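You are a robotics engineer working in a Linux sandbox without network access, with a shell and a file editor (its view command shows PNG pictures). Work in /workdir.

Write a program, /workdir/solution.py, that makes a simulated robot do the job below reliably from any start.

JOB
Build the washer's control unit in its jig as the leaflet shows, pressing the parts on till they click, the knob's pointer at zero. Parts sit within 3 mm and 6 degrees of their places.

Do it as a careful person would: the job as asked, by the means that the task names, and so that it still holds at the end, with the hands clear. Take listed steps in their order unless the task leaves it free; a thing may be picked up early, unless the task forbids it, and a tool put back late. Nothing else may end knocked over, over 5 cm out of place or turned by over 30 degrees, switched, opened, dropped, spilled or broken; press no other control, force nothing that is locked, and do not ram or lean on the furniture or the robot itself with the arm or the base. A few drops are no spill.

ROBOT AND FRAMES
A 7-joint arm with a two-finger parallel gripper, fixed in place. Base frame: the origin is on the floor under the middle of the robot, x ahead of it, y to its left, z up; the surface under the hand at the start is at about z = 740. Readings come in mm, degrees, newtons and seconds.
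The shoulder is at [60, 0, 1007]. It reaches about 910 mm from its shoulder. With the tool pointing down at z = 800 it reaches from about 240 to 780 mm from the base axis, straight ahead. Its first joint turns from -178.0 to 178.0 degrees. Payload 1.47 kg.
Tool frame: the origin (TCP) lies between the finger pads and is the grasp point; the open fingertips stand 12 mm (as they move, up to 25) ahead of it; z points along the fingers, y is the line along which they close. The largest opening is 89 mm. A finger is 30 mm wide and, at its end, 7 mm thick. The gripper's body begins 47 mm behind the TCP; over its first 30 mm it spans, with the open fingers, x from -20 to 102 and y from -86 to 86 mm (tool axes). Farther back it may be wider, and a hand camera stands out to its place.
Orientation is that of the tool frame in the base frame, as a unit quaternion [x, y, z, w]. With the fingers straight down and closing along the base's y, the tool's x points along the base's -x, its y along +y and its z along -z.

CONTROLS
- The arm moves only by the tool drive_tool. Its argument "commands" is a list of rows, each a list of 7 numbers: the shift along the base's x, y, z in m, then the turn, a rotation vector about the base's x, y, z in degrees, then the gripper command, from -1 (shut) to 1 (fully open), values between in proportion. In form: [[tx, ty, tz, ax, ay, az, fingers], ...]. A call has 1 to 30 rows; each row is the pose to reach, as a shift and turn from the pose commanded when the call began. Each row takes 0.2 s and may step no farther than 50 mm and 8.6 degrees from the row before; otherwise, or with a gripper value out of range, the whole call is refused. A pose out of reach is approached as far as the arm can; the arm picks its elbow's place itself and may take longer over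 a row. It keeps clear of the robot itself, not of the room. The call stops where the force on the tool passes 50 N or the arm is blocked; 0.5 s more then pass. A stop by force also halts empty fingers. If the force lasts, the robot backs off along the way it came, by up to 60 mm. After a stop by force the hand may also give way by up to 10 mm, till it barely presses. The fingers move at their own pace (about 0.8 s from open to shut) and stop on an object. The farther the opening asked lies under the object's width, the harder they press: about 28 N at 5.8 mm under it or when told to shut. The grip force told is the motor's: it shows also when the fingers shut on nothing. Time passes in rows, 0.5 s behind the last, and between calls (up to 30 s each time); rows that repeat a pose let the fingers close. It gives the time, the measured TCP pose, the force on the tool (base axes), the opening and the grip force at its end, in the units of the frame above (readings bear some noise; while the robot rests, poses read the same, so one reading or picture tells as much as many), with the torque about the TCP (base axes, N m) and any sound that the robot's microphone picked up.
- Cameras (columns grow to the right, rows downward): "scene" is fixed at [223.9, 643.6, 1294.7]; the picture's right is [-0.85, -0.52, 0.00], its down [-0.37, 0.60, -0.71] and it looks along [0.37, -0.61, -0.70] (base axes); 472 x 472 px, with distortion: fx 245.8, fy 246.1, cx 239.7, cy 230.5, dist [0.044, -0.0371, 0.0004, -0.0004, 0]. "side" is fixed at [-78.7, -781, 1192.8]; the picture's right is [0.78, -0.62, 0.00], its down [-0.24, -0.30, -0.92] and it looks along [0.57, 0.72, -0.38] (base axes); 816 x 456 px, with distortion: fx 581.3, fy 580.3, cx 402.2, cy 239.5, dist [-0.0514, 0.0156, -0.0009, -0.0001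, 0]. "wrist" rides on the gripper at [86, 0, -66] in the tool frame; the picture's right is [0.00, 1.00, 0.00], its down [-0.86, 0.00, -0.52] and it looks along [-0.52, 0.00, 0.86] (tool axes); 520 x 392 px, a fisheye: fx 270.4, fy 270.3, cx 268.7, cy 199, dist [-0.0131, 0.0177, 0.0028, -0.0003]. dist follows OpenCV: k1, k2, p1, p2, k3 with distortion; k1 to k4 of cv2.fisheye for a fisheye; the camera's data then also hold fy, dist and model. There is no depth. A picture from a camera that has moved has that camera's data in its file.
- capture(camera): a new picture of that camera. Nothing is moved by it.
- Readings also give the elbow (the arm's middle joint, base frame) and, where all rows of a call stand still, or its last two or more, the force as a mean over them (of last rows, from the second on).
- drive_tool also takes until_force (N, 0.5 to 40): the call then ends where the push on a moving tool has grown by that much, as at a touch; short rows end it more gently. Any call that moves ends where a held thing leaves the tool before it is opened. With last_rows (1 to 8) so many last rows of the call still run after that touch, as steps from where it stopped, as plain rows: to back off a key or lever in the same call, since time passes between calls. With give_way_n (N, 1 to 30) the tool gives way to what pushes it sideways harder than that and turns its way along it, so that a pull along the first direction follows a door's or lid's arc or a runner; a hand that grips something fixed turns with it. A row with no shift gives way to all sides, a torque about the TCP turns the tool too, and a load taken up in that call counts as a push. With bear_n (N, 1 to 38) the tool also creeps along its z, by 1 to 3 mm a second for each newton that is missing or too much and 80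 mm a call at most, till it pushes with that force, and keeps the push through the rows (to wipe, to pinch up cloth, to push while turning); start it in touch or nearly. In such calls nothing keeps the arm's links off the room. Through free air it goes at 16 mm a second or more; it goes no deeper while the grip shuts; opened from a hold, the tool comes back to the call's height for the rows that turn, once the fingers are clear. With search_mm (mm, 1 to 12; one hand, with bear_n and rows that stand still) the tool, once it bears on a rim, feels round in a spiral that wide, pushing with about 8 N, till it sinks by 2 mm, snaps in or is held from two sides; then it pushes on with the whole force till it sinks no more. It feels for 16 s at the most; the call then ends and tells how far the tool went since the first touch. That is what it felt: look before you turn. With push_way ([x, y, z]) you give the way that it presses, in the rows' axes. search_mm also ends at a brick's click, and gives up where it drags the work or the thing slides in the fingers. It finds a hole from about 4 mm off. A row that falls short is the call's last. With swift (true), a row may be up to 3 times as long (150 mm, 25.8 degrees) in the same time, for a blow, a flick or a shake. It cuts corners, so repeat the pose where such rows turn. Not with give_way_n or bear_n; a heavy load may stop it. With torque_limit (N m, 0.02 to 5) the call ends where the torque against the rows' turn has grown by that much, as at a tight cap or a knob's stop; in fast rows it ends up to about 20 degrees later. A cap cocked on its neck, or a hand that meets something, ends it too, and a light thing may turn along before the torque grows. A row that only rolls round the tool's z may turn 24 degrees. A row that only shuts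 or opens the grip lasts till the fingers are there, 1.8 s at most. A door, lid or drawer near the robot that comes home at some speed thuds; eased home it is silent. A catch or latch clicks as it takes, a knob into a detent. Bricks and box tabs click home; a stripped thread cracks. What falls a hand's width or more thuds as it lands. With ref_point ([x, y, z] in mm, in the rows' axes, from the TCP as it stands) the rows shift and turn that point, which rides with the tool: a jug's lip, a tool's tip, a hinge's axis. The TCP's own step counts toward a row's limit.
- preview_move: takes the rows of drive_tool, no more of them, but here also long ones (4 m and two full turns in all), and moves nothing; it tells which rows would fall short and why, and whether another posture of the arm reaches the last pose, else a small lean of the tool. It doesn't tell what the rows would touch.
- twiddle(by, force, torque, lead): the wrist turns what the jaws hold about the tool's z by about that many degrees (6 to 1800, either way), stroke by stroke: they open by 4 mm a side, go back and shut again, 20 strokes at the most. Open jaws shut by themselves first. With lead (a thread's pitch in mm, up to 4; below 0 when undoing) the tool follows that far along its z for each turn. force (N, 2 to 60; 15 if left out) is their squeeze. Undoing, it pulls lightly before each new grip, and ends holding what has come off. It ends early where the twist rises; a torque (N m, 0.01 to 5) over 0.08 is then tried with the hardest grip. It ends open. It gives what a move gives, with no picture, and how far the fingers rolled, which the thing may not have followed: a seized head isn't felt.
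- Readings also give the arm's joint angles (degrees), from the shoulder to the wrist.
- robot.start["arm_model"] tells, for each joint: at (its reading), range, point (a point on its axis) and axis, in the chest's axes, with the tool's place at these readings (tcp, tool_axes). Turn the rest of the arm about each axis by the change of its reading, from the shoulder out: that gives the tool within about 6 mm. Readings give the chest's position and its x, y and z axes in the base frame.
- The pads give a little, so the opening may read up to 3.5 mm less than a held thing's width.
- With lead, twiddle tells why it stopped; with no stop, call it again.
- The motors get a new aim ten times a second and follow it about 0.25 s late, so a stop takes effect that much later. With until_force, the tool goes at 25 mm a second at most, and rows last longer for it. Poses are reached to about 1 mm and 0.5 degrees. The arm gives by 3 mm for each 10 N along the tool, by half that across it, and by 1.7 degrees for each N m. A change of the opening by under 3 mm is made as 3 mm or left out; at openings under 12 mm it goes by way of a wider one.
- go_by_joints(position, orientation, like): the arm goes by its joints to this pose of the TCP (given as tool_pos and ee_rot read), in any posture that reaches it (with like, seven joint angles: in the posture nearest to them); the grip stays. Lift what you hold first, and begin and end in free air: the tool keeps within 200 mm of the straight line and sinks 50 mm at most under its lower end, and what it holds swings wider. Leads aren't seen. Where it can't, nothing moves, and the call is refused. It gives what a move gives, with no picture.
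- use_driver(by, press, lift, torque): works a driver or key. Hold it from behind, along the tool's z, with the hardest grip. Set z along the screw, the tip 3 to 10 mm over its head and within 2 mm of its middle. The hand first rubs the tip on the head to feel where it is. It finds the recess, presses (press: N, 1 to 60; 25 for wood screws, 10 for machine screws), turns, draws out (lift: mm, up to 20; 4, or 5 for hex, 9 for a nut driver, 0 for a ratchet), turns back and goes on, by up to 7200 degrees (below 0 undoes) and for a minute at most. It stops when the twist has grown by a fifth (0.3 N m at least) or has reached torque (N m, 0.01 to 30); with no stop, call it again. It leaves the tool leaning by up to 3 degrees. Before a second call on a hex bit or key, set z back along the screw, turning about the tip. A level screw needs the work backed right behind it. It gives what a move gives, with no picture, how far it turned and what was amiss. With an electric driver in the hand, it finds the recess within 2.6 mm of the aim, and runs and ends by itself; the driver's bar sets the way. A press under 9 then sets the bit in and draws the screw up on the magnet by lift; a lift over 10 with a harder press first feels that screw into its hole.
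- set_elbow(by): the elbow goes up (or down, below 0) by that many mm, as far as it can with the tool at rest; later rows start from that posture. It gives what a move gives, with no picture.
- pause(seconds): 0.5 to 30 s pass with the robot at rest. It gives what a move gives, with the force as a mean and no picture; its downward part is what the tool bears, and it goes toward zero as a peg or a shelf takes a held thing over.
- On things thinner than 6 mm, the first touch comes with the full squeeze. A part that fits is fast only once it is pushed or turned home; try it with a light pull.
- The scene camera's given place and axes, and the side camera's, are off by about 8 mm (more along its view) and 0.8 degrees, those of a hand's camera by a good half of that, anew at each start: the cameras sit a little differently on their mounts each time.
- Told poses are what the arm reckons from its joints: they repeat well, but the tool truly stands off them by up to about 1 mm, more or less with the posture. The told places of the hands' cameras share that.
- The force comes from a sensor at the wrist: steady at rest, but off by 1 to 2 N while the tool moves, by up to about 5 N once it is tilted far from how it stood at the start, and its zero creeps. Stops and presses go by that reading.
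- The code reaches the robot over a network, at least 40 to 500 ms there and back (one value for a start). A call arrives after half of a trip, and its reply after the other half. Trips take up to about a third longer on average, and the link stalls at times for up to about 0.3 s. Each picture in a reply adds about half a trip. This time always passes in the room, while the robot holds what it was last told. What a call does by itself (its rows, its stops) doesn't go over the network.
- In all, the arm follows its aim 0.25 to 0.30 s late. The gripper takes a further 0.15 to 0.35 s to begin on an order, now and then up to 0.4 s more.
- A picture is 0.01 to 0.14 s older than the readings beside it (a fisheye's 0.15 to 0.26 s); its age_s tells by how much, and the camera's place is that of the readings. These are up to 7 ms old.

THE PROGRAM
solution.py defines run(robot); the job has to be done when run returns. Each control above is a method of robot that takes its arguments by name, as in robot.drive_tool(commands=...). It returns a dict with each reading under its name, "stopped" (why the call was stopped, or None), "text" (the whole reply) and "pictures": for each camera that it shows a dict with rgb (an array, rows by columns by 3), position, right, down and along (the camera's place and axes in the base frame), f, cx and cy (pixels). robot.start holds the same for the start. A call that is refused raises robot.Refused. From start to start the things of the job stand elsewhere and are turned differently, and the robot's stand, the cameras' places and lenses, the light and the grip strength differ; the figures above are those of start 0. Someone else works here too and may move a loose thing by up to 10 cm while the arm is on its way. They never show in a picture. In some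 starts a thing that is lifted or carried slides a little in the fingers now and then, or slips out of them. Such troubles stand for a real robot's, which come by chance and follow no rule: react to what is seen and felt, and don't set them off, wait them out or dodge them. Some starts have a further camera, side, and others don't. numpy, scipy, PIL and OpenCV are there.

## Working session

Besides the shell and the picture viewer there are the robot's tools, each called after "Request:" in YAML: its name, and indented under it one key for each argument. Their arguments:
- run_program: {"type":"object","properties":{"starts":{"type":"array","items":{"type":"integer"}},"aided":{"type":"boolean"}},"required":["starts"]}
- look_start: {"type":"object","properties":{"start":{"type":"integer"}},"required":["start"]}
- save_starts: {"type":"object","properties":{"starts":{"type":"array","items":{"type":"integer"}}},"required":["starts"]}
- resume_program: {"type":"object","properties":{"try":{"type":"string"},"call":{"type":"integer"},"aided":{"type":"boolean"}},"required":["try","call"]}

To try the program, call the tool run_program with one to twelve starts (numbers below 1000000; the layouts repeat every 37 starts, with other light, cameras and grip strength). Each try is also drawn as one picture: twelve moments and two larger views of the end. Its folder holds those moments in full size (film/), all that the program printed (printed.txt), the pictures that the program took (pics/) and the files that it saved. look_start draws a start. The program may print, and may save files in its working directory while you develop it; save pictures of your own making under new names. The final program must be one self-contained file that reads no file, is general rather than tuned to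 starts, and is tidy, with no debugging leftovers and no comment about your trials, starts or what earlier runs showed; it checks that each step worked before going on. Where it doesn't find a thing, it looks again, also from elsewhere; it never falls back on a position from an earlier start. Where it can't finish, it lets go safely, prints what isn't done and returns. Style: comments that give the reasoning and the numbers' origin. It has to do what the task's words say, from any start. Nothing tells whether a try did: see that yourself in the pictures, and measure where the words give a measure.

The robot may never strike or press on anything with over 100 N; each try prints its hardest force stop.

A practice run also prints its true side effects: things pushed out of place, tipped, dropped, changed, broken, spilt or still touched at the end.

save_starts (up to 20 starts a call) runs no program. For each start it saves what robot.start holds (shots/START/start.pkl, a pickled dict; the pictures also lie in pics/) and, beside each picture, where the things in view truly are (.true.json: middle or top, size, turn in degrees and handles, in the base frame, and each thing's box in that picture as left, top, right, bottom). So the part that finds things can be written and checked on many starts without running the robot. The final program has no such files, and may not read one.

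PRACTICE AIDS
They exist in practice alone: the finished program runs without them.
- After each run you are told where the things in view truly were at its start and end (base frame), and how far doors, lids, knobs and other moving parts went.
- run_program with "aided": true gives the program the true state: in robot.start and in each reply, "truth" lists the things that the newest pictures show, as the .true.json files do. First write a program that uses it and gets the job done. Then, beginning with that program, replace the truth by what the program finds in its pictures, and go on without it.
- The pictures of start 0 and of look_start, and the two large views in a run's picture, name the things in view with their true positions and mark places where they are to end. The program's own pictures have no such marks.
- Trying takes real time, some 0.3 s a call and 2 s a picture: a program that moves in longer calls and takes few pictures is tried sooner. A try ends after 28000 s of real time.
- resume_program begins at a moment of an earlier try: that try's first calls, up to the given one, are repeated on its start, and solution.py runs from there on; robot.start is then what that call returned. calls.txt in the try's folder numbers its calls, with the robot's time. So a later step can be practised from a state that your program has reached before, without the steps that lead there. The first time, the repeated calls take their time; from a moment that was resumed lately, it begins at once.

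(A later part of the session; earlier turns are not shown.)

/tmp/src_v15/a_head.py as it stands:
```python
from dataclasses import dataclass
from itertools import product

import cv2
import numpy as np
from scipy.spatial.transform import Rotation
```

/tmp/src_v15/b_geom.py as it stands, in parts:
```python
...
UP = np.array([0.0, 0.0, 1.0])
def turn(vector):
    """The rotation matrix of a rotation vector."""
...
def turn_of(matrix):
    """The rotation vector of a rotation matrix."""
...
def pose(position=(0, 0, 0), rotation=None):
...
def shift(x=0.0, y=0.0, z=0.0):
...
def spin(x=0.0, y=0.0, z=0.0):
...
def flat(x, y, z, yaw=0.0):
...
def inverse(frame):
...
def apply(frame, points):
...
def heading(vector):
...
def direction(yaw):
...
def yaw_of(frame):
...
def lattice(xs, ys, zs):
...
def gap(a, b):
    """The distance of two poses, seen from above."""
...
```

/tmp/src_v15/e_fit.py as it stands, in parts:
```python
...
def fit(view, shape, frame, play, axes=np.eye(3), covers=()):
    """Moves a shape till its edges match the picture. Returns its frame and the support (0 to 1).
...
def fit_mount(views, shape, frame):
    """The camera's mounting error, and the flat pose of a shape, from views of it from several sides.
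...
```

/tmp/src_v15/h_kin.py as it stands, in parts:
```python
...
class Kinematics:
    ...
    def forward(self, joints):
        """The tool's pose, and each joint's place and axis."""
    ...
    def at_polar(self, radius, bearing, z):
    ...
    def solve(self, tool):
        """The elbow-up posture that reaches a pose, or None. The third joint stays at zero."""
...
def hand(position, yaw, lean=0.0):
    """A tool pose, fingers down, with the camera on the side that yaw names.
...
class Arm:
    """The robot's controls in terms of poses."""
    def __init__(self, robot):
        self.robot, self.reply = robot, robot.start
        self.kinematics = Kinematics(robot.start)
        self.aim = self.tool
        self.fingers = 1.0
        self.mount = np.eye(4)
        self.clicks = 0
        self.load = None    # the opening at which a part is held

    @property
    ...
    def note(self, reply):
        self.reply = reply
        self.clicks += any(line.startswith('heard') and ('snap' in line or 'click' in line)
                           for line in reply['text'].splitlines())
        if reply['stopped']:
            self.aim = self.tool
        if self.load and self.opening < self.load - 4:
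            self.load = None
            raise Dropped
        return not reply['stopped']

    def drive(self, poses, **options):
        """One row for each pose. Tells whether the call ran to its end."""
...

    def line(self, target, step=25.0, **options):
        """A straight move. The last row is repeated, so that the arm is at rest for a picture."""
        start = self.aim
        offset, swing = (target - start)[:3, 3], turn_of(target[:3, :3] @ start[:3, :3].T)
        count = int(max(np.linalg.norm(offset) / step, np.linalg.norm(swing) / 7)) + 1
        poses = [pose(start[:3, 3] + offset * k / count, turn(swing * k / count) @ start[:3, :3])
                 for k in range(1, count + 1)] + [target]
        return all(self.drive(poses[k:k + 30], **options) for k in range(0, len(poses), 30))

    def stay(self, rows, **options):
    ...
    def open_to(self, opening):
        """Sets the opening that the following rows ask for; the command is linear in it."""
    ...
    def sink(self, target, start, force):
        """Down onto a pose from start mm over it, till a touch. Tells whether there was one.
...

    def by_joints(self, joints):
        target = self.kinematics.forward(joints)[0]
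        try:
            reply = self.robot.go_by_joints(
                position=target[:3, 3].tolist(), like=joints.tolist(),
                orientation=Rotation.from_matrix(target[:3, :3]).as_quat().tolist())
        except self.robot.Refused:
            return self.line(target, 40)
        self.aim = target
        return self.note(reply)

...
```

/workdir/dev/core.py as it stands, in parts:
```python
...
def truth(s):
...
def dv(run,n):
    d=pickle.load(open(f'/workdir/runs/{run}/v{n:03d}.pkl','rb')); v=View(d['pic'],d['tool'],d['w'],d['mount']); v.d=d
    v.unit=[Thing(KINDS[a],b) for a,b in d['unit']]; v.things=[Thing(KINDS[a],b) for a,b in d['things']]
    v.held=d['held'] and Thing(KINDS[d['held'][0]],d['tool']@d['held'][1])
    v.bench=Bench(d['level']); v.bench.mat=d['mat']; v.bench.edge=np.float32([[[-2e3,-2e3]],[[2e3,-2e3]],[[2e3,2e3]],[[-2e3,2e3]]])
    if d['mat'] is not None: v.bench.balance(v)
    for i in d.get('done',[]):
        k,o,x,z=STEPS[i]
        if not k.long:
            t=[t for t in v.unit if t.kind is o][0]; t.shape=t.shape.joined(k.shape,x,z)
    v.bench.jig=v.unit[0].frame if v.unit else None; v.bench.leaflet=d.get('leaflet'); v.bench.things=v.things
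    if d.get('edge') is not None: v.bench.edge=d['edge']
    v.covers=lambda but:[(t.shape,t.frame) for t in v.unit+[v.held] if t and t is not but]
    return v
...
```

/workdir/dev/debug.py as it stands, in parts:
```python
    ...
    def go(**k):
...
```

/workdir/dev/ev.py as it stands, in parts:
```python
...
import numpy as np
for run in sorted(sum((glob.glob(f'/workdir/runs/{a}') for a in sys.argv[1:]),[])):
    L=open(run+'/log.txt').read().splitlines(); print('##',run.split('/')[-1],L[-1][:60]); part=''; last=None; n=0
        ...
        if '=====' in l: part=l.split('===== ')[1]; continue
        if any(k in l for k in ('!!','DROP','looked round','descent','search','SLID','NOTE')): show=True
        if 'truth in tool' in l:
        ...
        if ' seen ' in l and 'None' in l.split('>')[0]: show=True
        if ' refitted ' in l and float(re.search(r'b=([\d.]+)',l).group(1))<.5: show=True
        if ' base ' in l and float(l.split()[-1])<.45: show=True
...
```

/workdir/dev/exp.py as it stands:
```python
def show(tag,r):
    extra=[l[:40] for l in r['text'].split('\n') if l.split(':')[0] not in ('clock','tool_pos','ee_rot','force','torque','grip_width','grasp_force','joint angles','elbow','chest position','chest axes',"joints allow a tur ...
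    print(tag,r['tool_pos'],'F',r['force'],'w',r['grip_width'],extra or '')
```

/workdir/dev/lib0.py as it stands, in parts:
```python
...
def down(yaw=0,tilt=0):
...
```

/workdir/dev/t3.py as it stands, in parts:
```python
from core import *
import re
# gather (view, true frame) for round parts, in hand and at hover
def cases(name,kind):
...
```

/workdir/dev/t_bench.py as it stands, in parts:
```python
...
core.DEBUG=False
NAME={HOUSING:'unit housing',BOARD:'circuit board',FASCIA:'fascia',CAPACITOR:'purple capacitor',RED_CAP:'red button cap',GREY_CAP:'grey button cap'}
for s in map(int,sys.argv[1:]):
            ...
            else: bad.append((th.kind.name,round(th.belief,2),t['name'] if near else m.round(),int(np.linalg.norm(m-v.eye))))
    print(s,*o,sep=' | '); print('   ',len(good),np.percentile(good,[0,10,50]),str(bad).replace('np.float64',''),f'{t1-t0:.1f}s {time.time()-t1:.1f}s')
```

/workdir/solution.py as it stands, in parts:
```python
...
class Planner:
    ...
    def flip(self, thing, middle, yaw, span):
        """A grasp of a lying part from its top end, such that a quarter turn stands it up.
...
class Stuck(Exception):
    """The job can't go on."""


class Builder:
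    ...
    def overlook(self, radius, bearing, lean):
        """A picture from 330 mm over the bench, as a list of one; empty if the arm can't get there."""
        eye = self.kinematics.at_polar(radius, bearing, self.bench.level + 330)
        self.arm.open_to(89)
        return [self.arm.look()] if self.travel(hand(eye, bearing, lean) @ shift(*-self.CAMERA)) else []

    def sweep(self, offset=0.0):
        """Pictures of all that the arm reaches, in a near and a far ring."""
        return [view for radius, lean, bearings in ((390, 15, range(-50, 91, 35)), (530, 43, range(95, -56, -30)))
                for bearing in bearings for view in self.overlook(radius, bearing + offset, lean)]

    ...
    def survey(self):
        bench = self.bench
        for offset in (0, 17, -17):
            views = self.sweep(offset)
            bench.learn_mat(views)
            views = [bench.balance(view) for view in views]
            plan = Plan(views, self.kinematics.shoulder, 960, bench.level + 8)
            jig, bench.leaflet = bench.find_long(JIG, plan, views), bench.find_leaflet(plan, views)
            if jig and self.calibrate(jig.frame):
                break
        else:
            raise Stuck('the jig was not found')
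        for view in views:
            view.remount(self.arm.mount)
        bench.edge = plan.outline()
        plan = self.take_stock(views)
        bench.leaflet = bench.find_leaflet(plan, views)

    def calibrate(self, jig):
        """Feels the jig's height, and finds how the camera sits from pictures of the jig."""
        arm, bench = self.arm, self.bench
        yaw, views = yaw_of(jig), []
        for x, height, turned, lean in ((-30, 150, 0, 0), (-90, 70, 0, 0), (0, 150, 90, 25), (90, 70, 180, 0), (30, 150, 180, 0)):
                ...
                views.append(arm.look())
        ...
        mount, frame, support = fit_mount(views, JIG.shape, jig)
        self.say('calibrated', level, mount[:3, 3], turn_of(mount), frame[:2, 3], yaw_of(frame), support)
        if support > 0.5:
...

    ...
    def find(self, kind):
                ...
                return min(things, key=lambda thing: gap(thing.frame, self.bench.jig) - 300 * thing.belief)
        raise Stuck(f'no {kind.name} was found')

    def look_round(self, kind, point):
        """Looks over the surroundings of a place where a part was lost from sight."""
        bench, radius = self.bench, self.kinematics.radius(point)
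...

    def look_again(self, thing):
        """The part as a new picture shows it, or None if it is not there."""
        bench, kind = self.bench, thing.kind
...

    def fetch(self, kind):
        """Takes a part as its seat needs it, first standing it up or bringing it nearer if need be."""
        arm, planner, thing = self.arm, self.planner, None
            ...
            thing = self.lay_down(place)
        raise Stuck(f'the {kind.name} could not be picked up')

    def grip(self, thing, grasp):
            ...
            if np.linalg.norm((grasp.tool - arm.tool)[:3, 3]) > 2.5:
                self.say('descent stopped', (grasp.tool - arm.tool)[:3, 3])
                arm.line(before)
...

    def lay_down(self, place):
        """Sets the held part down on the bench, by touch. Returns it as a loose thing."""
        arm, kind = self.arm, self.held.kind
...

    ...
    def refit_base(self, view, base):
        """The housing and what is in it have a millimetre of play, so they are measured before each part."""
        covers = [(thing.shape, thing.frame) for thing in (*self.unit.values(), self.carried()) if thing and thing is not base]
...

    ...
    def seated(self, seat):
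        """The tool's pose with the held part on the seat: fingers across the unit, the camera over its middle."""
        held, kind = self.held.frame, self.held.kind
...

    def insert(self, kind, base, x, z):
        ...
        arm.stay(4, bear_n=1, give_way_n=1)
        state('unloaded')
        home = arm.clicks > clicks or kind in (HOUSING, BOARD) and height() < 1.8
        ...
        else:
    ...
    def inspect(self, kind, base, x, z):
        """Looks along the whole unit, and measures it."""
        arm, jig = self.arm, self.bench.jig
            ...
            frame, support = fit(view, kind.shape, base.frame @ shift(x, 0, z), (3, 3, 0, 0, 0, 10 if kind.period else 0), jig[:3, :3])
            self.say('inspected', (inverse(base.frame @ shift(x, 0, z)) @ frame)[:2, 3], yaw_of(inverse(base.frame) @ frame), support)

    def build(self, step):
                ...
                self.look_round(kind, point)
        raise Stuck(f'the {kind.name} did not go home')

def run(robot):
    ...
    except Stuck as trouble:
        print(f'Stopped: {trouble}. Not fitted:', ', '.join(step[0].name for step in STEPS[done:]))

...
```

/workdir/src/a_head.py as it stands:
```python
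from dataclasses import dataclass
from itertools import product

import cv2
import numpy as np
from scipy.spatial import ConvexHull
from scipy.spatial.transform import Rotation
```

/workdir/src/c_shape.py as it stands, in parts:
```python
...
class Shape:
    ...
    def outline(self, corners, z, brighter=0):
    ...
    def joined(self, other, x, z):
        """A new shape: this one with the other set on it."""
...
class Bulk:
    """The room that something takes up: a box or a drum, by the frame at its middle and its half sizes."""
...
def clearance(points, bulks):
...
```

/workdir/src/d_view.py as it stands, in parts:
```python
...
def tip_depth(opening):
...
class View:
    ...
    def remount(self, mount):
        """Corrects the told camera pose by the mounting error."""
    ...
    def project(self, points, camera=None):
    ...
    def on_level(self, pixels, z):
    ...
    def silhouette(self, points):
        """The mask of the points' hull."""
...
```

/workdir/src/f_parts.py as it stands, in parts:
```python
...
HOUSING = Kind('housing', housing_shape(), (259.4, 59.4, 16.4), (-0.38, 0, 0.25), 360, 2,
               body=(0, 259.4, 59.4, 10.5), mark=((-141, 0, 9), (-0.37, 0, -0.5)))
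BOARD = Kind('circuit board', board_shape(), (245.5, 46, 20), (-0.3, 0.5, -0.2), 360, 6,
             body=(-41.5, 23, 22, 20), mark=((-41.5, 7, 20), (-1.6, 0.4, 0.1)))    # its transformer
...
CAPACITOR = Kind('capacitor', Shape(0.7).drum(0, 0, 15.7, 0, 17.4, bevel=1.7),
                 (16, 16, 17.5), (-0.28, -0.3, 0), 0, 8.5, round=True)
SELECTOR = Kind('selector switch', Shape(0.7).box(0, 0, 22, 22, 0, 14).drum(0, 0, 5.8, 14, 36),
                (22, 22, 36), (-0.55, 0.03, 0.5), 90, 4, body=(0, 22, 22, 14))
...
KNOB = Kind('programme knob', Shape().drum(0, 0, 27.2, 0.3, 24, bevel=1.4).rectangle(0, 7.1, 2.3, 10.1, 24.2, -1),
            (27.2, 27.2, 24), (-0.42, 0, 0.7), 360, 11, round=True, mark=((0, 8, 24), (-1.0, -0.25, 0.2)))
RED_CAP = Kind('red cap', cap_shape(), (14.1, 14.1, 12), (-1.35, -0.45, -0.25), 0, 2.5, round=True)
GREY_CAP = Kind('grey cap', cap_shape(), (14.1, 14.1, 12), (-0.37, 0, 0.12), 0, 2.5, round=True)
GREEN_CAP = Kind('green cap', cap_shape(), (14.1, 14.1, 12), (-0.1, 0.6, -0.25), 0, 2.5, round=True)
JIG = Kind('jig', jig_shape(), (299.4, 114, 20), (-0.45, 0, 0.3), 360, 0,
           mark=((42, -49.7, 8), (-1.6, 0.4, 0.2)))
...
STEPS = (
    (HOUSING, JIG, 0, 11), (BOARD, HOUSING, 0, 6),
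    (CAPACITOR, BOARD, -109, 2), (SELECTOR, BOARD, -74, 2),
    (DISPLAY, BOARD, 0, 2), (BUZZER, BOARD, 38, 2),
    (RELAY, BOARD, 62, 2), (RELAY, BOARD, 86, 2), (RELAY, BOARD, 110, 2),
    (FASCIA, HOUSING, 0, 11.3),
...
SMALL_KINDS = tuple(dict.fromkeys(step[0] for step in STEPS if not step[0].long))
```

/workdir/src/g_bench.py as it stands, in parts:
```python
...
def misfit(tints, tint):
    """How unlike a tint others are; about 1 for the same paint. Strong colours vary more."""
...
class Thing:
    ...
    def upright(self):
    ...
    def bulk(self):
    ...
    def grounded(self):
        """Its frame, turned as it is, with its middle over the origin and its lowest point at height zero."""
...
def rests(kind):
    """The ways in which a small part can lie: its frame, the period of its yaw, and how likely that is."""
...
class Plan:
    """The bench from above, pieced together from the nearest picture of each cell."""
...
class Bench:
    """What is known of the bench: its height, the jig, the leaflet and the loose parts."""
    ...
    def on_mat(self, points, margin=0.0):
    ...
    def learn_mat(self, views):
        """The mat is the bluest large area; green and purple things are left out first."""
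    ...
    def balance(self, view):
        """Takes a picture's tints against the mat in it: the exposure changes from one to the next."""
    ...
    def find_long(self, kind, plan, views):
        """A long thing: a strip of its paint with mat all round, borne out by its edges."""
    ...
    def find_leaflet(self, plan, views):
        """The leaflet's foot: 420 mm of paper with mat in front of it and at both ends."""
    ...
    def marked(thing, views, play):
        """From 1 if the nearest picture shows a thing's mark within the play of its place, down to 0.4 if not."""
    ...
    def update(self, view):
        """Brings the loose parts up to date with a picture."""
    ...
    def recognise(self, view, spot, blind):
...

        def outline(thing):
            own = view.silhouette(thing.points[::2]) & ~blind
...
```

```bash
cd /workdir && python3 - <<'E'
p='src/a_head.py'; s=open(p).read()
s="import re\n"+s; open(p,'w').write(s)
p='src/h_kin.py'; s=open(p).read()
s=s.replace("""        self.clicks = 0
        self.load = None    # the opening at which a part is held
""","""        self.snapped = False    # whether the last catch that was heard snapped in, rather than popped out
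        self.load = None        # the opening at which a part is held
""")
s=s.replace("""        self.clicks += any(line.startswith('heard') and ('snap' in line or 'click' in line)
                           for line in reply['text'].splitlines())
""","""        for sound in re.findall('snap|pop', ' '.join(re.findall('^heard.*', reply['text'], re.MULTILINE))):
            self.snapped = sound == 'snap'
""")
s=s.replace("""        return all(self.drive(poses[k:k + 30], **options) for k in range(0, len(poses), 30))
""","""        return self.follow(poses, **options)
""")
s=s.replace("""    def line(self, target""","""    def follow(self, poses, **options):
        return all(self.drive(poses[k:k + 30], **options) for k in range(0, len(poses), 30))

    def line(self, target""")
s=s.replace("""    def by_joints(self""","""    def relax(self):
        \"\"\"Takes the load off without a pull or a shove: after a stop, the arm aims at where it truly is.\"\"\"
        self.drive([self.aim @ shift(z=z) for z in range(1, 9)], until_force=1.5)

    def by_joints(self""")
s=s.replace("""            return self.line(target, 40)
""","""            # The same way in rows; 3 degrees of all joints together stay under a row's 50 mm.
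            postures = np.linspace(self.joints, joints, int(np.abs(joints - self.joints).sum() / 3) + 2)
            return self.follow([self.kinematics.forward(posture)[0] for posture in postures])
""")
open(p,'w').write(s)
E
cat > src/i_plan.py <<'E'


# ---------------------------------------------------------------- planning

def hand_points(opening):
    """Points on the outside of the fingers, the body and the camera, in the tool frame."""
    tip, inner = tip_depth(opening), opening / 2
    half = np.vstack([
        lattice(np.linspace(-15, 15, 5), (inner, inner + 7.5), tip - np.array([0, 8, 16, 28])),
        lattice((-19, 0, 19), (inner + 20, inner + 36), (tip - 42,)),
        lattice((-20, 10, 40, 70, 102), (0, 43, 86), (-47, -77)),
        lattice((-40, 35, 110), (0, 43, 86), (-85, -120)),
        lattice((-45, 45), (0, 55), (-170,))])
    return np.vstack([half, half * (1, -1, 1)])


def fingertips(width):
    """The corners of the fingers' ends as they hold a part, in the tool frame."""
    return lattice((-15, 15), (-width / 2 - 4, width / 2 + 4), (tip_depth(width),))


def swung(thing, tool, swing):
    """A thing as it is after the hand that holds it has leant on by the swing."""
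    return Thing(thing.kind, tool @ spin(y=swing) @ inverse(tool) @ thing.frame)


@dataclass
class Grasp:
    tool: np.ndarray
    width: float
    use: str                # 'seat': straight to its seat; 'flip': to turn it up; 'shift': to lay it elsewhere
    cost: float = 0.0
    slack: float = 12.0     # how much wider than the part the fingers come
    swing: float = 0.0      # how far the hand leans on before it sets a flipped part down

    @property
    def opening(self):
        return self.width + self.slack


class Planner:
    """Chooses grasps, resting places and routes that the arm reaches and that touch nothing."""

    TRAVEL = 150.0      # the TCP's height in transit: the fingertips pass 58 mm over the finished unit
    APPROACH = 32.0     # the last stretch to a part goes along the fingers
    # The lean at the grasp and the swing of a flip. The hand's body keeps 20 mm off the bench
    # between leans of -28 and 62 degrees, which makes just a quarter turn.
    FLIPS = ((-28, 90), (62, -90), (-28, 65), (62, -65), (50, -65))

    def __init__(self, kinematics, bench):
        self.kinematics, self.bench = kinematics, bench
        self.foot = Bulk(pose(kinematics.shoulder - 150 * UP), np.array([100, 100, 260]), True)    # the arm's own

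    def raised(self, tool):
        return shift(z=max(0.0, self.bench.level + self.TRAVEL - tool[2, 3])) @ tool

    def obstacles(self, but=None):
        return self.bench.furniture() + [thing.bulk for thing in self.bench.things if thing is not but]

    def arm_clearance(self, joints, obstacles):
        """How far the forearm and wrist, taken as 55 mm thick all round, are from the bench and obstacles."""
        _, points, _ = self.kinematics.forward(joints)
        points = np.vstack([np.linspace(points[3], points[5], 7), np.linspace(points[5], points[6], 3)])
        return min(clearance(points, obstacles), points[:, 2].min() - self.bench.level) - 55

    def room(self, tool, opening, obstacles):
        """The hand's clearance on its way in to a pose; zero if the arm can't work there."""
        own = hand_points(opening)
        points = apply(tool, np.vstack([own - (0, 0, back) for back in (0, 16, self.APPROACH)]))
        room = clearance(points, obstacles + [self.foot])
        if room < 0.5 or apply(tool, own[own[:, 2] < -30])[:, 2].min() < self.bench.level + 8:
            return 0.0
        joints = self.kinematics.solve(tool)
        if joints is None or self.arm_clearance(joints, obstacles) < 10 or self.kinematics.solve(self.hover(tool)) is None:
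            return 0.0
        return room

    def hover(self, tool, long=False):
        """Where the last look at a part is taken. The camera stands back, if it can, to see a long one's near end."""
        back = self.raised(tool @ shift(35, 0, -110))
        if long and tool[2, 2] < -0.99 and self.kinematics.solve(back) is not None:
            return back
        return self.raised(tool @ shift(z=-110))

    def set_down(self, tool, width, height):
        """The tool moved up or down till the lowest corner of the fingers is so high over the bench."""
        return shift(z=self.bench.level + height - apply(tool, fingertips(width))[:, 2].min()) @ tool

    def holds(self, thing):
        """Where the fingers can close on a thing: point, yaw, width, slack, and whether that suits its seat."""
        kind, frame = thing.kind, thing.frame
        x, length, width, height = kind.body
        middle, across = apply(frame, (x, 0, height / 2)), heading(frame[:3, 1]) - 90
        if kind.round and abs(frame[2, 2]) > 0.9:
            # The knob's pointer is measured best when it points at the camera.
            return [(middle, across + turned, width, 12, kind is not KNOB or turned == 90) for turned in range(0, 360, 15)]
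        holds = [(middle, heading(frame[:3, axis]) + turned, span, 12, axis == 1 or kind.period == 90)
                 for axis, span in ((1, width), (0, length)) for turned in (-90, 90)
                 if abs(frame[2, axis]) < 0.5 and (axis == 1 or not kind.long)]
        if kind is FASCIA:
            # Side-on at the end of the reach, the hand leans too far for the whole width:
            # one finger then goes into the window, and the 21 mm of rail are pinched.
            holds += [(apply(frame, (0, 19 * side, 0)), across + turned, 21, 7, False)
                      for side in (-1, 1) for turned in (0, 180)]
        return holds

    def grasps(self, thing):
        """The ways of taking a thing that bring it on: to its seat, or nearer to upright."""
        for point, yaw, span, slack, suits_seat in self.holds(thing):
            if not thing.upright:
                yield from self.flips(thing, yaw, span)
            elif suits_seat:
                yield Grasp(self.set_down(hand(point, yaw), span, thing.kind.tips), span, 'seat')

    def shifts(self, thing):
        """The ways of taking a thing only to lay it elsewhere, with a cost for leaning."""
        kind = thing.kind
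        top = 2 * (thing.middle[2] - self.bench.level)
        for point, yaw, span, slack, _ in self.holds(thing):
            low = 2 if not kind.long else kind.tips if slack == 12 else 8
            for lean, side in product((-20, -10, 0, 10, 20, 28, 36, 44, 52), (0, -8, 8, -16, 16, -24, 24)):
                # A sideways lean lifts one fingertip; it still has to reach 6 mm down the part.
                if side and (kind.round or low + (span + 4) * np.sin(np.radians(abs(side))) > top - (6 if slack == 12 else 0)):
                    continue
                tool = hand(point, yaw, lean) @ spin(x=side)
                # Leaning, the pad's lower corner is brought to the part, rather than its middle.
                touch = apply(tool, (np.clip(-lean / 2, -10, 10), 0, tip_depth(span) - 4))
                tool = self.set_down(shift(*(point - touch)[:2]) @ tool, span, low)
                yield Grasp(tool, span, 'shift', 200 + abs(lean) + 2 * abs(side) + 40 * (slack < 12), slack)

    def flips(self, thing, yaw, span):
        """Grasps from which a swing about the line of the fingers turns a part's top upward by one face.

        The fingers have to clear the bench both before and after, so their end cuts across the
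        part's corner. That leaves too little of the smallest parts: these are swung by 65 degrees
        only, and tip onto the new face when they are let go.
        """
        _, length, width, height = thing.kind.body
        if thing.kind.round:
            length = width = 0      # the pads touch it along a line
        skin = apply(thing.frame, lattice(*(np.linspace(-0.4, 0.4, 5) * size for size in (length, width)),
                                          np.linspace(0.1, 0.9, 5) * height))
        tipping = np.degrees(np.arctan2(np.ptp(thing.points[:, 2]), np.ptp(thing.points @ direction(yaw))))
        moves = lattice(np.arange(-20, 21), (0,), np.arange(-24, 8))
        for lean, swing in self.FLIPS:
            tool = hand(thing.middle, yaw, lean)
            after = swung(thing, tool, swing)
            if after.frame[2, 2] < thing.frame[2, 2] + 0.5 or 90 - abs(swing) > 0.65 * tipping:
                continue
            corners = fingertips(span) + moves[:, None]
            clear = ((apply(tool, corners)[..., 2].min(1) > self.bench.level + 2)
                     & (apply(tool @ spin(y=swing), corners)[..., 2].min(1) > after.points[:, 2].min() + 2))
            on_pad = apply(inverse(tool), skin) - moves[:, None]
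            covered = ((np.abs(on_pad[..., 0]) < 14.5) & (on_pad[..., 2] < tip_depth(span) - 0.5)).mean(1) * clear
            best = (covered - 0.002 * np.linalg.norm(moves - (0, 0, 7), axis=1)).argmax()
            if covered[best] > 0.1:
                cost = 100 + 60 * max(0.0, 0.6 - covered[best]) + 15 * (abs(swing) < 90)
                yield Grasp(tool @ pose(moves[best]), span, 'flip', cost, swing=swing)

    def plan(self, thing, joints):
        """The best grasp and, unless it serves for the seat, where to set the thing down. None if there is none."""
        obstacles = self.obstacles(but=thing)
        for grasps in (self.grasps, self.shifts):
            best = None
            for grasp in sorted(grasps(thing), key=lambda grasp: grasp.cost):
                if best and grasp.cost >= best[0]:
                    break
                room = self.room(grasp.tool, grasp.opening, obstacles)
                if not room:
                    continue
                roll = self.kinematics.solve(grasp.tool)[6]
                cost = grasp.cost + 6 * max(0.0, 8 - room) + (abs(roll) + abs(roll - joints[6])) / 30
                if best is None or cost < best[0]:
                    place = None if grasp.use == 'seat' else self.resting_place(thing, grasp)
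                    if grasp.use == 'seat' or place is not None:
                        best = (cost, grasp, place)
            if best:
                return best[1:]
        return None

    def resting_place(self, thing, grasp):
        """A free spot within easy reach where the grasp can leave the thing and the next can take it.

        Returns the thing's frame as it is let go and as it then lies, or None.
        """
        kinematics, bench = self.kinematics, self.bench
        held, obstacles = inverse(grasp.tool) @ thing.frame, self.obstacles(but=thing)
        released, settled = (swung(thing, grasp.tool, swing).grounded() for swing in (grasp.swing, 90 * np.sign(grasp.swing)))
        spots = [kinematics.at_polar(radius, bearing, bench.level)
                 for radius in range(360, 661, 30) for bearing in range(-90, 121, 4)]
        for spot in sorted((spot for spot in spots if bench.on_mat(spot, 60)),
                           key=lambda spot: np.linalg.norm(spot - thing.middle) + abs(kinematics.radius(spot) - 520)):
            if clearance(spot[None] + 8 * UP, obstacles) < 40:
                continue
            outward = kinematics.bearing(spot) - heading((released @ inverse(held))[:3, 1]) + 90
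            for turned in (0, 30, -30, 60, -60, 90, -90, 180):
                place = flat(*spot, outward + turned)
                lying = Thing(thing.kind, place @ settled)
                points = lying.bulk.points()
                if (clearance(points, obstacles) > 28 and bench.on_mat(points, 30).all()
                        and self.room(place @ released @ inverse(held), grasp.opening, obstacles) > 8
                        and any(self.room(later.tool, later.opening, obstacles) > 3 for later in self.grasps(lying))):
                    return place @ released, lying.frame
        return None

    def route(self, start, end, points):
        """Postures from one to the other, such that the points (tool frame) clear the furniture.

        The arm may go directly, draw in before or after it swings round, or both.
        """
        furniture, level = self.bench.furniture() + [self.foot], self.bench.level
        tucked = self.kinematics.solve(hand(self.kinematics.at_polar(430, 0, level + self.TRAVEL + 30), 0))

        def facing(posture, other):
            return np.r_[other[0], posture[1:6], other[6]]

        routes = []
        for stops in ([], [facing(end, start)], [facing(start, end)], [facing(tucked, start), facing(tucked, end)]):
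            stops = [start, *stops, end]
            postures = np.vstack([np.linspace(a, b, int(np.abs(b - a).max() / 6) + 2) for a, b in zip(stops, stops[1:])])
            swept = np.vstack([apply(self.kinematics.forward(posture)[0], points) for posture in postures])
            routes.append((min(clearance(swept, furniture), swept[:, 2].min() - level - 30), stops))
            if routes[-1][0] > 25:
                break
        stops = max(routes, key=lambda route: route[0])[1]
        # go_by_joints keeps within 200 mm of the straight line, which holds for swings of up to 70 degrees.
        return [posture for a, b in zip(stops, stops[1:])
                for posture in np.linspace(a, b, int(abs(b[0] - a[0]) / 70) + 2)[1:]]
E
cat > src/j_build.py <<'E'


# ---------------------------------------------------------------- the job

class Stuck(Exception):
    """The job can't go on."""


class Builder:
    CAMERA = np.array([86, 0, -66])     # in the tool frame, from the task
    SURE = 0.38     # a right fit has a support of 0.5 or more, a misplaced one of under 0.3

    def __init__(self, robot):
        self.arm = Arm(robot)
        self.kinematics = self.arm.kinematics
        self.bench = Bench(level=740.0)     # the task's rough figure, till the fingers have felt it
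        self.planner = Planner(self.kinematics, self.bench)
        self.unit = {}      # the jig and the long parts in it, by kind
        self.held = None    # the part in the fingers, with its frame in the tool's
        self.grasp = None

    def say(self, *words):
        pass

    # ------------------------------------------------------------ moving and looking

    def rise(self):
        above = self.planner.raised(self.arm.aim)
        if above[2, 3] > self.arm.aim[2, 3] + 1:
            self.arm.line(above, 40)

    def travel(self, target):
        """Straight up, by the joints to over the target, and straight down. Tells whether it got there."""
        arm, planner = self.arm, self.planner
        self.rise()
        points = hand_points(arm.opening)[::3]
        if self.held:
            points = np.vstack([points, self.held.bulk.points()[::5]])
        posture = self.kinematics.solve(planner.raised(target))
        if posture is None:
            return False
        return all(arm.by_joints(stop) for stop in planner.route(arm.joints, posture, points)) and arm.line(target, 40)

    def look(self):
        return self.bench.balance(self.arm.look())

    def overlook(self, radius, bearing, lean):
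        """A picture from 330 mm over the bench, as a list of one; empty if the arm can't get there."""
        eye = self.kinematics.at_polar(radius, bearing, self.bench.level + 330)
        self.arm.open_to(89)
        return [self.arm.look()] if self.travel(hand(eye, bearing, lean) @ shift(*-self.CAMERA)) else []

    def sweep(self, offset):
        """Pictures of all that the arm reaches, in a near and a far ring."""
        return [view for radius, lean, bearings in ((400, 14, range(-50, 91, 35)), (530, 43, range(95, -56, -30)))
                for bearing in bearings for view in self.overlook(radius, bearing + offset, lean)]

    def take_stock(self, views):
        """Finds the loose parts anew in a sweep's pictures."""
        bench = self.bench
        plan = Plan(views, self.kinematics.shoulder, 960, bench.level + 8)
        wanted = [kind for kind in (HOUSING, BOARD, FASCIA) if kind not in self.unit]
        bench.things = [thing for thing in (bench.find_long(kind, plan, views) for kind in wanted) if thing]
        for view in views:
            bench.update(view)
        self.say('stock', len(bench.things), bench.things)

    def survey(self):
        bench, shoulder = self.bench, self.kinematics.shoulder
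        for offset in (0, 17, -17):
            views = self.sweep(offset)
            bench.learn_mat(views)
            views = [bench.balance(view) for view in views]
            plan = Plan(views, shoulder, 960, bench.level + 8)
            jig, bench.leaflet = bench.find_long(JIG, plan, views), bench.find_leaflet(plan, views)
            if jig and self.calibrate(jig.frame):
                break
        else:
            raise Stuck('the jig was not found')
        for view in views:
            view.remount(self.arm.mount)
        plan = Plan(views, shoulder, 960, bench.level)
        bench.edge, bench.leaflet = plan.outline(), bench.find_leaflet(plan, views)
        self.take_stock(views)

    def calibrate(self, jig):
        """Feels the jig's height, and finds how the camera sits from pictures of the jig."""
        arm, bench = self.arm, self.bench
        yaw, views = yaw_of(jig), []
        for x, height, turned, lean in ((-30, 150, 0, 0), (-90, 70, 0, 0), (0, 150, 90, 25), (90, 70, 180, 0), (30, 150, 180, 0)):
            if self.travel(hand(apply(jig, (x, 0, 8)), yaw + turned, lean) @ shift(z=-height)):
                views.append(arm.look())
        arm.open_to(18)
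        plate = hand(apply(jig, (0, 0, 8 + tip_depth(18))), yaw + 180)
        arm.line(shift(z=15) @ plate, 40)
        touched = not arm.line(shift(z=-15) @ plate, 3, until_force=3)
        level = arm.tool[2, 3] - tip_depth(arm.opening) - 8
        arm.line(shift(z=30) @ plate)
        if not touched:
            return False
        bench.level = jig[2, 3] = level
        mount, frame, support = fit_mount(views, JIG.shape, jig)
        self.say('calibrated', level, mount[:3, 3], turn_of(mount), frame[:2, 3], yaw_of(frame), support)
        if support > 0.5:
            arm.mount, bench.jig = mount, frame
            self.unit = {JIG: Thing(JIG, frame)}
        return support > 0.5

    # ------------------------------------------------------------ picking up

    def known(self, kind):
        return [thing for thing in self.bench.things if thing.kind is kind and thing.belief]

    def find(self, kind):
        """A loose part of this kind, the surest and nearest; if none is known, the bench is searched again."""
        for offset in (17, -17, 0):
            if not self.known(kind):
                self.take_stock([self.bench.balance(view) for view in self.sweep(offset)])
        if not self.known(kind):
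            raise Stuck(f'no {kind.name} was found')
        return min(self.known(kind), key=lambda thing: gap(thing.frame, self.bench.jig) - 600 * thing.belief)

    def look_round(self, kind, point):
        """Looks over the surroundings of a place where a part was lost from sight."""
        bench, views = self.bench, []
        for beyond in (-70, 70):
            radius = self.kinematics.radius(point) + beyond
            eye = np.clip(radius - 60, 400, 530)
            # The fingers take up the lower part of the picture, so the place is put 14 degrees
            # above the camera's axis, which itself lies 31 degrees under the fingers' line.
            lean = np.clip(np.degrees(np.arctan2(radius - eye, 330)) + 17, 10, 55)
            views += [bench.balance(view) for view in self.overlook(eye, self.kinematics.bearing(point), lean)]
        if views and kind.long:
            thing = bench.find_long(kind, Plan(views, point, 320, bench.level + 8), views)
            bench.things += [thing] if thing else []
        for view in views:
            bench.update(view)
        self.say('looked round', self.known(kind))

    def look_again(self, thing):
        """The part as a new picture shows it, or None if it is not there."""
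        bench, kind, view = self.bench, thing.kind, self.look()
        thing.distance = np.inf
        bench.update(view)
        if thing in bench.things:
            # It makes no spot of its own if it is long, or joins a neighbour in the picture.
            turning = 2.5 if kind.long else 12 if kind.period or not thing.upright else 0
            thing.frame, support = fit(view, kind.shape, thing.frame, (6, 6, 0, 0, 0, turning),
                                       thing.frame[:3, :3] if kind.long else np.eye(3))
            if kind.long:
                support *= bench.marked(thing, [view], 2) ** 0.5
            thing.belief, thing.distance = support * (support > self.SURE), np.linalg.norm(thing.middle - view.eye)
            self.say('refitted', thing, support)
            if kind.long and not thing.belief:
                bench.things.remove(thing)
        seen = min(self.known(kind), key=lambda other: gap(other.frame, thing.frame), default=None)
        if seen and gap(seen.frame, thing.frame) < 130 and seen.distance < 350:
            return seen
        self.look_round(kind, thing.middle)
        return None

    def fetch(self, kind):
        """Takes a part as its seat needs it, first standing it up or bringing it nearer if need be."""
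        arm, planner, thing = self.arm, self.planner, None
        for _ in range(16):
            thing = thing or self.find(kind)
            plan = planner.plan(thing, arm.joints)
            if plan is None:
                self.say('NOTE no plan', thing)
                self.bench.things.remove(thing)
                self.look_round(kind, thing.middle)
                thing = None
                continue
            arm.open_to(plan[0].opening)
            hover = planner.hover(plan[0].tool, kind.long)
            thing = self.travel(hover) and self.look_again(thing)
            plan = thing and planner.plan(thing, arm.joints)
            self.say('seen', kind.name, thing, plan)
            if not plan:
                continue
            grasp, place = plan
            # The picture must be fresh when the fingers go down; after a long way, another is taken.
            step = inverse(hover) @ planner.hover(grasp.tool, kind.long)
            if np.linalg.norm(step[:3, 3]) > 45 or np.linalg.norm(turn_of(step)) > 35 or not self.grip(thing, grasp):
                continue
            if place is None:
                return
            thing = self.lay_down(*place)
        raise Stuck(f'the {kind.name} could not be picked up')

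    def grip(self, thing, grasp):
        """Goes down to a part and shuts on it. Tells whether it holds the part as planned."""
        arm = self.arm
        arm.open_to(grasp.opening)
        before = grasp.tool @ shift(z=-self.planner.APPROACH)
        arm.line(before, 35)
        if not arm.line(grasp.tool, 5, until_force=5):
            # A stop near the end is the fingertips on the mat; an earlier one, on a part.
            if np.linalg.norm((grasp.tool - arm.tool)[:3, 3]) > 2.5:
                self.say('descent stopped', (grasp.tool - arm.tool)[:3, 3])
                arm.line(before)
                return False
            arm.line(shift(z=1) @ arm.tool)
        arm.open_to(0)
        arm.stay(1)
        self.say('gripped', arm.opening, grasp.width, arm.reply['grasp_force'], (inverse(grasp.tool) @ arm.tool)[:3, 3])
        # The pads centre and square the part; along them, it stays where it was.
        along = (inverse(arm.tool) @ grasp.tool)[:3, 3] * (1, 0, 1)
        self.held, self.grasp = Thing(thing.kind, shift(*along) @ inverse(grasp.tool) @ thing.frame), grasp
        # The fingers would also shut on a long part that has been moved along itself.
        if abs(arm.opening - grasp.width) > 3.5 or thing.kind.long and self.fit_held(self.look(), (4, 0, 3, 0, 2, 0))[1] < 0.3:
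            self.say('NOTE bad grip')
            self.let_go(max(arm.opening + 6, grasp.opening))
            return False
        arm.load = arm.opening
        self.bench.things.remove(thing)
        return True

    def lay_down(self, released, settled):
        """Sets the held part down on the bench, by touch. Returns it as a loose thing."""
        arm, thing = self.arm, Thing(self.held.kind, settled)
        tool = released @ inverse(self.held.frame)
        if self.travel(shift(z=26) @ tool):
            arm.line(shift(z=-4) @ tool, 4, until_force=4)
            self.say('laid', (arm.tool - tool)[:3, 3], arm.reply['force'], arm.opening)
        self.let_go(self.grasp.opening)
        self.bench.things.append(thing)
        return thing

    def put_back(self):
        """Lays a part that is held upright back on the bench."""
        thing = self.carried()
        level = Thing(thing.kind, flat(*thing.frame[:3, 3], yaw_of(thing.frame)))
        grasp = Grasp(level.frame @ inverse(self.held.frame), self.grasp.width, 'shift')
        place = self.planner.resting_place(level, grasp) or (self.origin, self.origin)
        self.lay_down(*place)

    def let_go(self, opening):
        arm = self.arm
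        self.held = arm.load = None
        arm.open_to(opening)
        arm.stay(1)
        arm.line(arm.aim @ shift(z=-self.planner.APPROACH), 16)

    # ------------------------------------------------------------ fitting

    def carried(self):
        return self.held and Thing(self.held.kind, self.arm.tool @ self.held.frame)

    def refit_base(self, view, base):
        """The housing and what is in it have a millimetre of play, so they are measured before each part."""
        covers = [(thing.shape, thing.frame) for thing in (*self.unit.values(), self.carried()) if thing and thing is not base]
        frame, support = fit(view, base.shape, base.frame, (2.5, 2.5, 0, 0, 0, 0.8), base.frame[:3, :3], covers)
        self.say('base', base.kind.name, (inverse(self.bench.jig) @ frame)[:2, 3], yaw_of(inverse(self.bench.jig) @ frame), support)
        if support > self.SURE:
            base.frame = frame
        return support > self.SURE

    def fit_held(self, view, play, start=None):
        """The held part's frame in the tool's as the picture shows it, and the support."""
        start = self.held.frame if start is None else start
        frame, support = fit(view, self.held.kind.shape, view.tool @ start, play, view.tool[:3, :3])
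        self.say('held', (inverse(view.tool) @ frame - self.held.frame)[:3, 3], turn_of(inverse(view.tool) @ frame @ inverse(self.held.frame)), support)
        return inverse(view.tool) @ frame, support

    def measure_held(self, view):
        """Takes note of how the part sits in the fingers now. Tells whether it sits well enough to be fitted."""
        held = self.held
        if held.kind.long:
            frame, support = self.fit_held(view, (2, 0, 2, 0, 1.5, 0), self.fit_held(view, (6, 0, 10, 0, 7, 0))[0])
            change, point = frame @ inverse(held.frame), apply(held.frame, (held.kind.body[0], 0, 0))
            slid, tilt = np.linalg.norm(apply(change, point) - point), np.linalg.norm(turn_of(change))
            # Under 1.5 mm and degrees, the fit is no better than the trust that nothing has slid.
            if support > self.SURE and max(slid, tilt) > 1.5:
                self.say('SLID', slid, tilt)
                held.frame = frame
                return slid < 7 and tilt < 5
        # On a small part, a slide down the fingers looks like one along them.
        frame, support = self.fit_held(view, (5, 1, 0, 0, 0, 10 if held.kind is KNOB else 3 if held.kind.period else 0))
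        along = (frame - held.frame)[0, 3]
        if support < self.SURE or abs(along) > 2.5:
            self.say('SLID?', along, support)
            return False
        # The picture before the grasp and this one are equally good, to 0.5 mm; so they are averaged.
        held.frame = pose(held.frame[:3, 3] + (along / 2, 0, 0), (frame if held.kind is KNOB else held.frame)[:3, :3])
        return True

    def seated(self, seat):
        """The tool's pose with the held part on the seat: fingers across the unit, the camera over its middle."""
        held, kind = self.held.frame, self.held.kind
        turns = np.arange(0, 360, kind.period) if kind.period else [half - yaw_of(inverse(held)) for half in (0, 180)]
        inward = -np.sign(apply(inverse(self.bench.jig), seat[:3, 3])[0] + 5) * seat[:3, 0]
        return max((seat @ spin(z=turned) @ inverse(held) for turned in turns), key=lambda tool: tool[:3, 0] @ inward)

    def press(self, target):
        """Lowers the held part onto its seat and presses it home. Tells whether it is home."""
        arm, catches = self.arm, self.held.kind not in (HOUSING, BOARD)

        def height():
            return arm.tool[2, 3] - target[2, 3]

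        state = lambda name: self.say(name, (inverse(target) @ arm.tool)[:3, 3] * (1, 1, -1), turn_of(inverse(target) @ arm.tool), arm.reply['force'], arm.snapped, arm.opening)
        arm.snapped = False
        arm.sink(target, 18, 4)
        state('touch')
        # Giving way sideways, the part follows its chamfers. It then rests on its catch,
        # 1.3 mm up, or on the rim of its peg or socket, 5 mm up.
        arm.stay(5, bear_n=14, give_way_n=1)
        state('light')
        if height() > 2.8 and not arm.snapped:
            arm.stay(3, bear_n=14, search_mm=4)
            state('search')
        for force, highest in ((28, 6), (37, 2.8), (37, 2.8)):
            if catches and not arm.snapped and height() < highest:
                arm.stay(5, bear_n=force, give_way_n=1)
                state('press')
        arm.relax()
        state('unloaded')
        return arm.snapped if catches else height() < 2.2

    def insert(self, base, x, z, fussy):
        """Sets the held part on its seat and presses it home. Tells whether that worked; if not, it is still held."""
        arm, kind = self.arm, self.held.kind
        for _ in range(2):
            if not self.travel(shift(z=26) @ self.seated(base.frame @ shift(x, 0, z))):
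                return False
            view = self.look()
            if not kind.long:
                self.refit_base(view, base)
            if not self.measure_held(view) and fussy:
                return False
            target = self.seated(base.frame @ shift(x, 0, z))
            if self.press(target):
                break
            arm.line(shift(z=26) @ target, 8)
        else:
            return False
        if kind.long:
            frame = self.carried().frame
            self.unit[kind] = Thing(kind, flat(*frame[:2, 3], base.frame[2, 3] + z, yaw_of(frame)))
        else:
            base.shape = base.shape.joined(kind.shape, x, z)
        self.let_go(arm.opening + 8)
        return True

    def inspect(self, kind, base, x, z):
        """Looks along the whole unit, and measures it."""
        arm, jig = self.arm, self.bench.jig
        yaw = yaw_of(jig) + (0 if arm.aim[:3, 0] @ jig[:3, 0] > 0 else 180)
        arm.open_to(89)
        arm.line(hand(jig[:3, 3] + 165 * UP + 35 * direction(yaw), yaw), 40)
        view = self.look()
        for each in (FASCIA,) if FASCIA in self.unit else (HOUSING, BOARD):
            if each in self.unit:
                self.refit_base(view, self.unit[each])
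        if not kind.long:
            frame, support = fit(view, kind.shape, base.frame @ shift(x, 0, z), (3, 3, 0, 0, 0, 10 if kind.period else 0), jig[:3, :3])
            self.say('inspected', (inverse(base.frame @ shift(x, 0, z)) @ frame)[:2, 3], yaw_of(inverse(base.frame) @ frame), support, arm.snapped)

    def build(self, step):
        kind, onto, x, z = step
        for attempt in range(6):
            try:
                self.fetch(kind)
                self.origin = self.carried().frame
                # A part that looks out of place is taken anew; if it keeps looking so, it is tried all the same.
                if self.insert(self.unit[onto], x, z, fussy=attempt % 3 < 2):
                    return self.inspect(kind, self.unit[onto], x, z)
                self.put_back()
            except Dropped:
                point, self.held = self.carried().middle, None
                self.say('DROPPED', point)
                self.look_round(kind, point)
        raise Stuck(f'the {kind.name} did not go home')


def run(robot):
    builder, done = Builder(robot), 0
    try:
        builder.survey()
        for step in STEPS:
            builder.build(step)
            done += 1
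    except Stuck as trouble:
        print(f'Stopped: {trouble}. Not fitted:', ', '.join(step[0].name for step in STEPS[done:]))
E
python3 - <<'E'
p='/workdir/dev/core.py'; s=open(p).read()
s=s.replace("v.bench.edge=np.float32([[[-2e3,-2e3]],[[2e3,-2e3]],[[2e3,2e3]],[[-2e3,2e3]]])","v.bench.edge=np.array([[1,0,-3e3]])")
s=s.replace("    if d.get('edge') is not None: v.bench.edge=d['edge']","    if d.get('edge') is not None: v.bench.edge=d['edge'] if d['edge'].ndim==2 else ConvexHull(d['edge'][:,0]).equations")
open(p,'w').write(s)
E
cat > dev/t_stock.py <<'E'
"""Replays the survey of runs offline."""
from core import *
NAME={HOUSING:'unit housing',CAPACITOR:'purple capacitor',RED_CAP:'red button cap',GREY_CAP:'grey button cap'}
for run in sorted(sum((glob.glob(f'/workdir/runs/{a}') for a in sys.argv[1:]),[])):
    run=run.split('/')[-1]; s=int(run.split('start')[1]); t0=time.time()
    last=dv(run,16); vs=[dv(run,n) for n in range(11)]; b=Bench(last.d['level']); b.learn_mat(vs); b.jig=last.bench.jig
    for v in vs: b.balance(v); v.remount(last.d['mount'])
    plan=Plan(vs,(60,0),960,b.level); b.edge=plan.outline(); b.leaflet=b.find_leaflet(plan,vs)
    plan=Plan(vs,(60,0),960,b.level+8); b.things=[t for t in (b.find_long(k,plan,vs) for k in (HOUSING,BOARD,FASCIA)) if t]
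    t1=time.time()
    for v in vs: b.update(v)
    T=truth(s%37); bad=[]
    for th in b.things:
        t=min(T,key=lambda t:np.hypot(*(th.middle[:2]-t['centre'][:2]))); near=np.hypot(*(th.middle[:2]-t['centre'][:2]))<25
        ok=(NAME.get(th.kind,th.kind.name)==t['name']) if near else th.kind in (GREY_CAP,GREEN_CAP,RED_CAP)
        if not ok or th.upright==(th.kind is SELECTOR): bad.append((th.kind.name,round(th.frame[2,2]),round(th.belief,2),t['name'] if near else th.middle.round(),int(th.distance)))
    print(run,len(b.things),b.leaflet is not None,np.sort([t.belief for t in b.things])[:3],str(bad).replace('np.float64',''),f'{t1-t0:.1f}s {time.time()-t1:.1f}s')
E
cd dev && python3 t_stock.py '014*' '015*'
```

```text
014_start0 18 True [0.36 0.51 0.52] [('selector switch', 1, (0.36), 'selector switch', 335)] 5.4s 2.6s
014_start1 18 True [0.43 0.48 0.51] [] 5.3s 2.6s
015_start2 19 True [0.28 0.44 0.45] [('selector switch', 0, (0.44), 'programme knob', 358), ('selector switch', 1, (0.28), 'selector switch', 446)] 5.3s 2.8s
015_start3 18 True [0.44 0.46 0.46] [] 5.3s 3.1s
015_start4 18 True [0.33 0.41 0.45] [('selector switch', 1, (0.33), 'selector switch', 337)] 5.1s 2.6s
015_start5 18 True [0.46 0.5  0.5 ] [] 5.2s 2.9s
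015_start6 18 True [0.36 0.41 0.52] [('selector switch', 1, (0.36), 'selector switch', 357)] 5.1s 2.8s
015_start7 18 True [0.37 0.42 0.43] [] 5.2s 3.1s
015_start8 18 True [0.41 0.46 0.46] [] 5.2s 2.9s
015_start9 18 True [0.35 0.39 0.45] [] 5.1s 2.6s
```

```bash
cd /workdir && python3 - <<'E'
p='src/g_bench.py'; s=open(p).read()
a=s.index("        def outline(thing):"); 
s=s[:a]+'''        def likeness(thing, play):
            own = view.silhouette(thing.points[::2]) & ~blind
            mark = self.marked(thing, [view], play) if thing.kind.mark and thing.upright else 1
            return (own & filled).sum() / (own | filled).sum() * mark * thing.belief

        def laid(thing):
            """The thing moved over the bench till its picture is centred on the spot."""
            height = thing.middle[2]
            frame = shift(*(view.on_level(centre, height) - thing.middle)) @ thing.frame
            moments = cv2.moments(cv2.convexHull(np.float32(view.project(apply(frame, thing.kind.points[::2])))))
            own = np.array([moments['m10'], moments['m01']]) / moments['m00']
            return Thing(thing.kind, shift(*(view.on_level(centre, height) - view.on_level(own, height))) @ frame, thing.belief)

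        guesses = []
        for kind in SMALL_KINDS:
            paint = np.exp(-0.04 * misfit(tint, kind.tint) ** 2)
            for rest, period, chance in rests(kind) if paint > 0.6 else ():
                turned = [laid(Thing(kind, flat(0, 0, self.level, yaw) @ rest, paint * chance)) for yaw in range(0, period or 1, 30)]
                guesses += sorted(((likeness(guess, 2), guess, period) for guess in turned), key=lambda guess: -guess[0])[:4]
        # Fitting takes time, so it is done only for the guesses that cover the spot about as well as the best.
        found = [guess for guess in guesses if guess[0] > max(0.25, 0.6 * max(guess[0] for guess in guesses))]
        for _, guess, period in found:
            guess.frame, support = fit(view, guess.kind.shape, guess.frame, (3, 3, 0, 0, 0, 16 if period else 0))
            guess.belief = support * likeness(guess, 1)
        return max((guess for _, guess, _ in found if guess.belief > 0.27), key=lambda guess: guess.belief, default=None)
'''
open(p,'w').write(s)
E
cd dev && python3 t_stock.py '014*' '015*'
```

```text
014_start0 18 True [0.51 0.52 0.52] [('programme knob', -1, (0.68), 'programme knob', 358)] 5.4s 2.9s
014_start1 18 True [0.48 0.52 0.55] [('programme knob', -1, (0.66), 'programme knob', 493)] 5.3s 3.2s
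015_start2 18 True [0.41 0.48 0.5 ] [('programme knob', 0, (0.41), 'programme knob', 358)] 5.4s 3.5s
015_start3 18 True [0.43 0.45 0.46] [('programme knob', -1, (0.66), 'programme knob', 368)] 5.5s 3.7s
015_start4 18 True [0.41 0.42 0.48] [('relay', 0, (0.42), 'relay', 450), ('programme knob', -1, (0.66), 'programme knob', 412)] 5.4s 3.0s
015_start5 18 True [0.46 0.49 0.51] [('programme knob', -1, (0.66), 'programme knob', 378)] 5.1s 3.1s
015_start6 18 True [0.4  0.52 0.53] [('programme knob', -1, (0.65), 'programme knob', 326)] 5.0s 3.3s
015_start7 18 True [0.37 0.4  0.42] [('programme knob', -1, (0.66), 'programme knob', 386)] 5.1s 3.5s
015_start8 18 True [0.41 0.46 0.48] [('programme knob', -1, (0.66), 'programme knob', 379)] 5.1s 3.2s
015_start9 18 True [0.44 0.44 0.51] [('programme knob', -1, (0.69), 'programme knob', 497), ('grey cap', 1, (0.44), 'purple capacitor', 322)] 5.1s 3.0s
```

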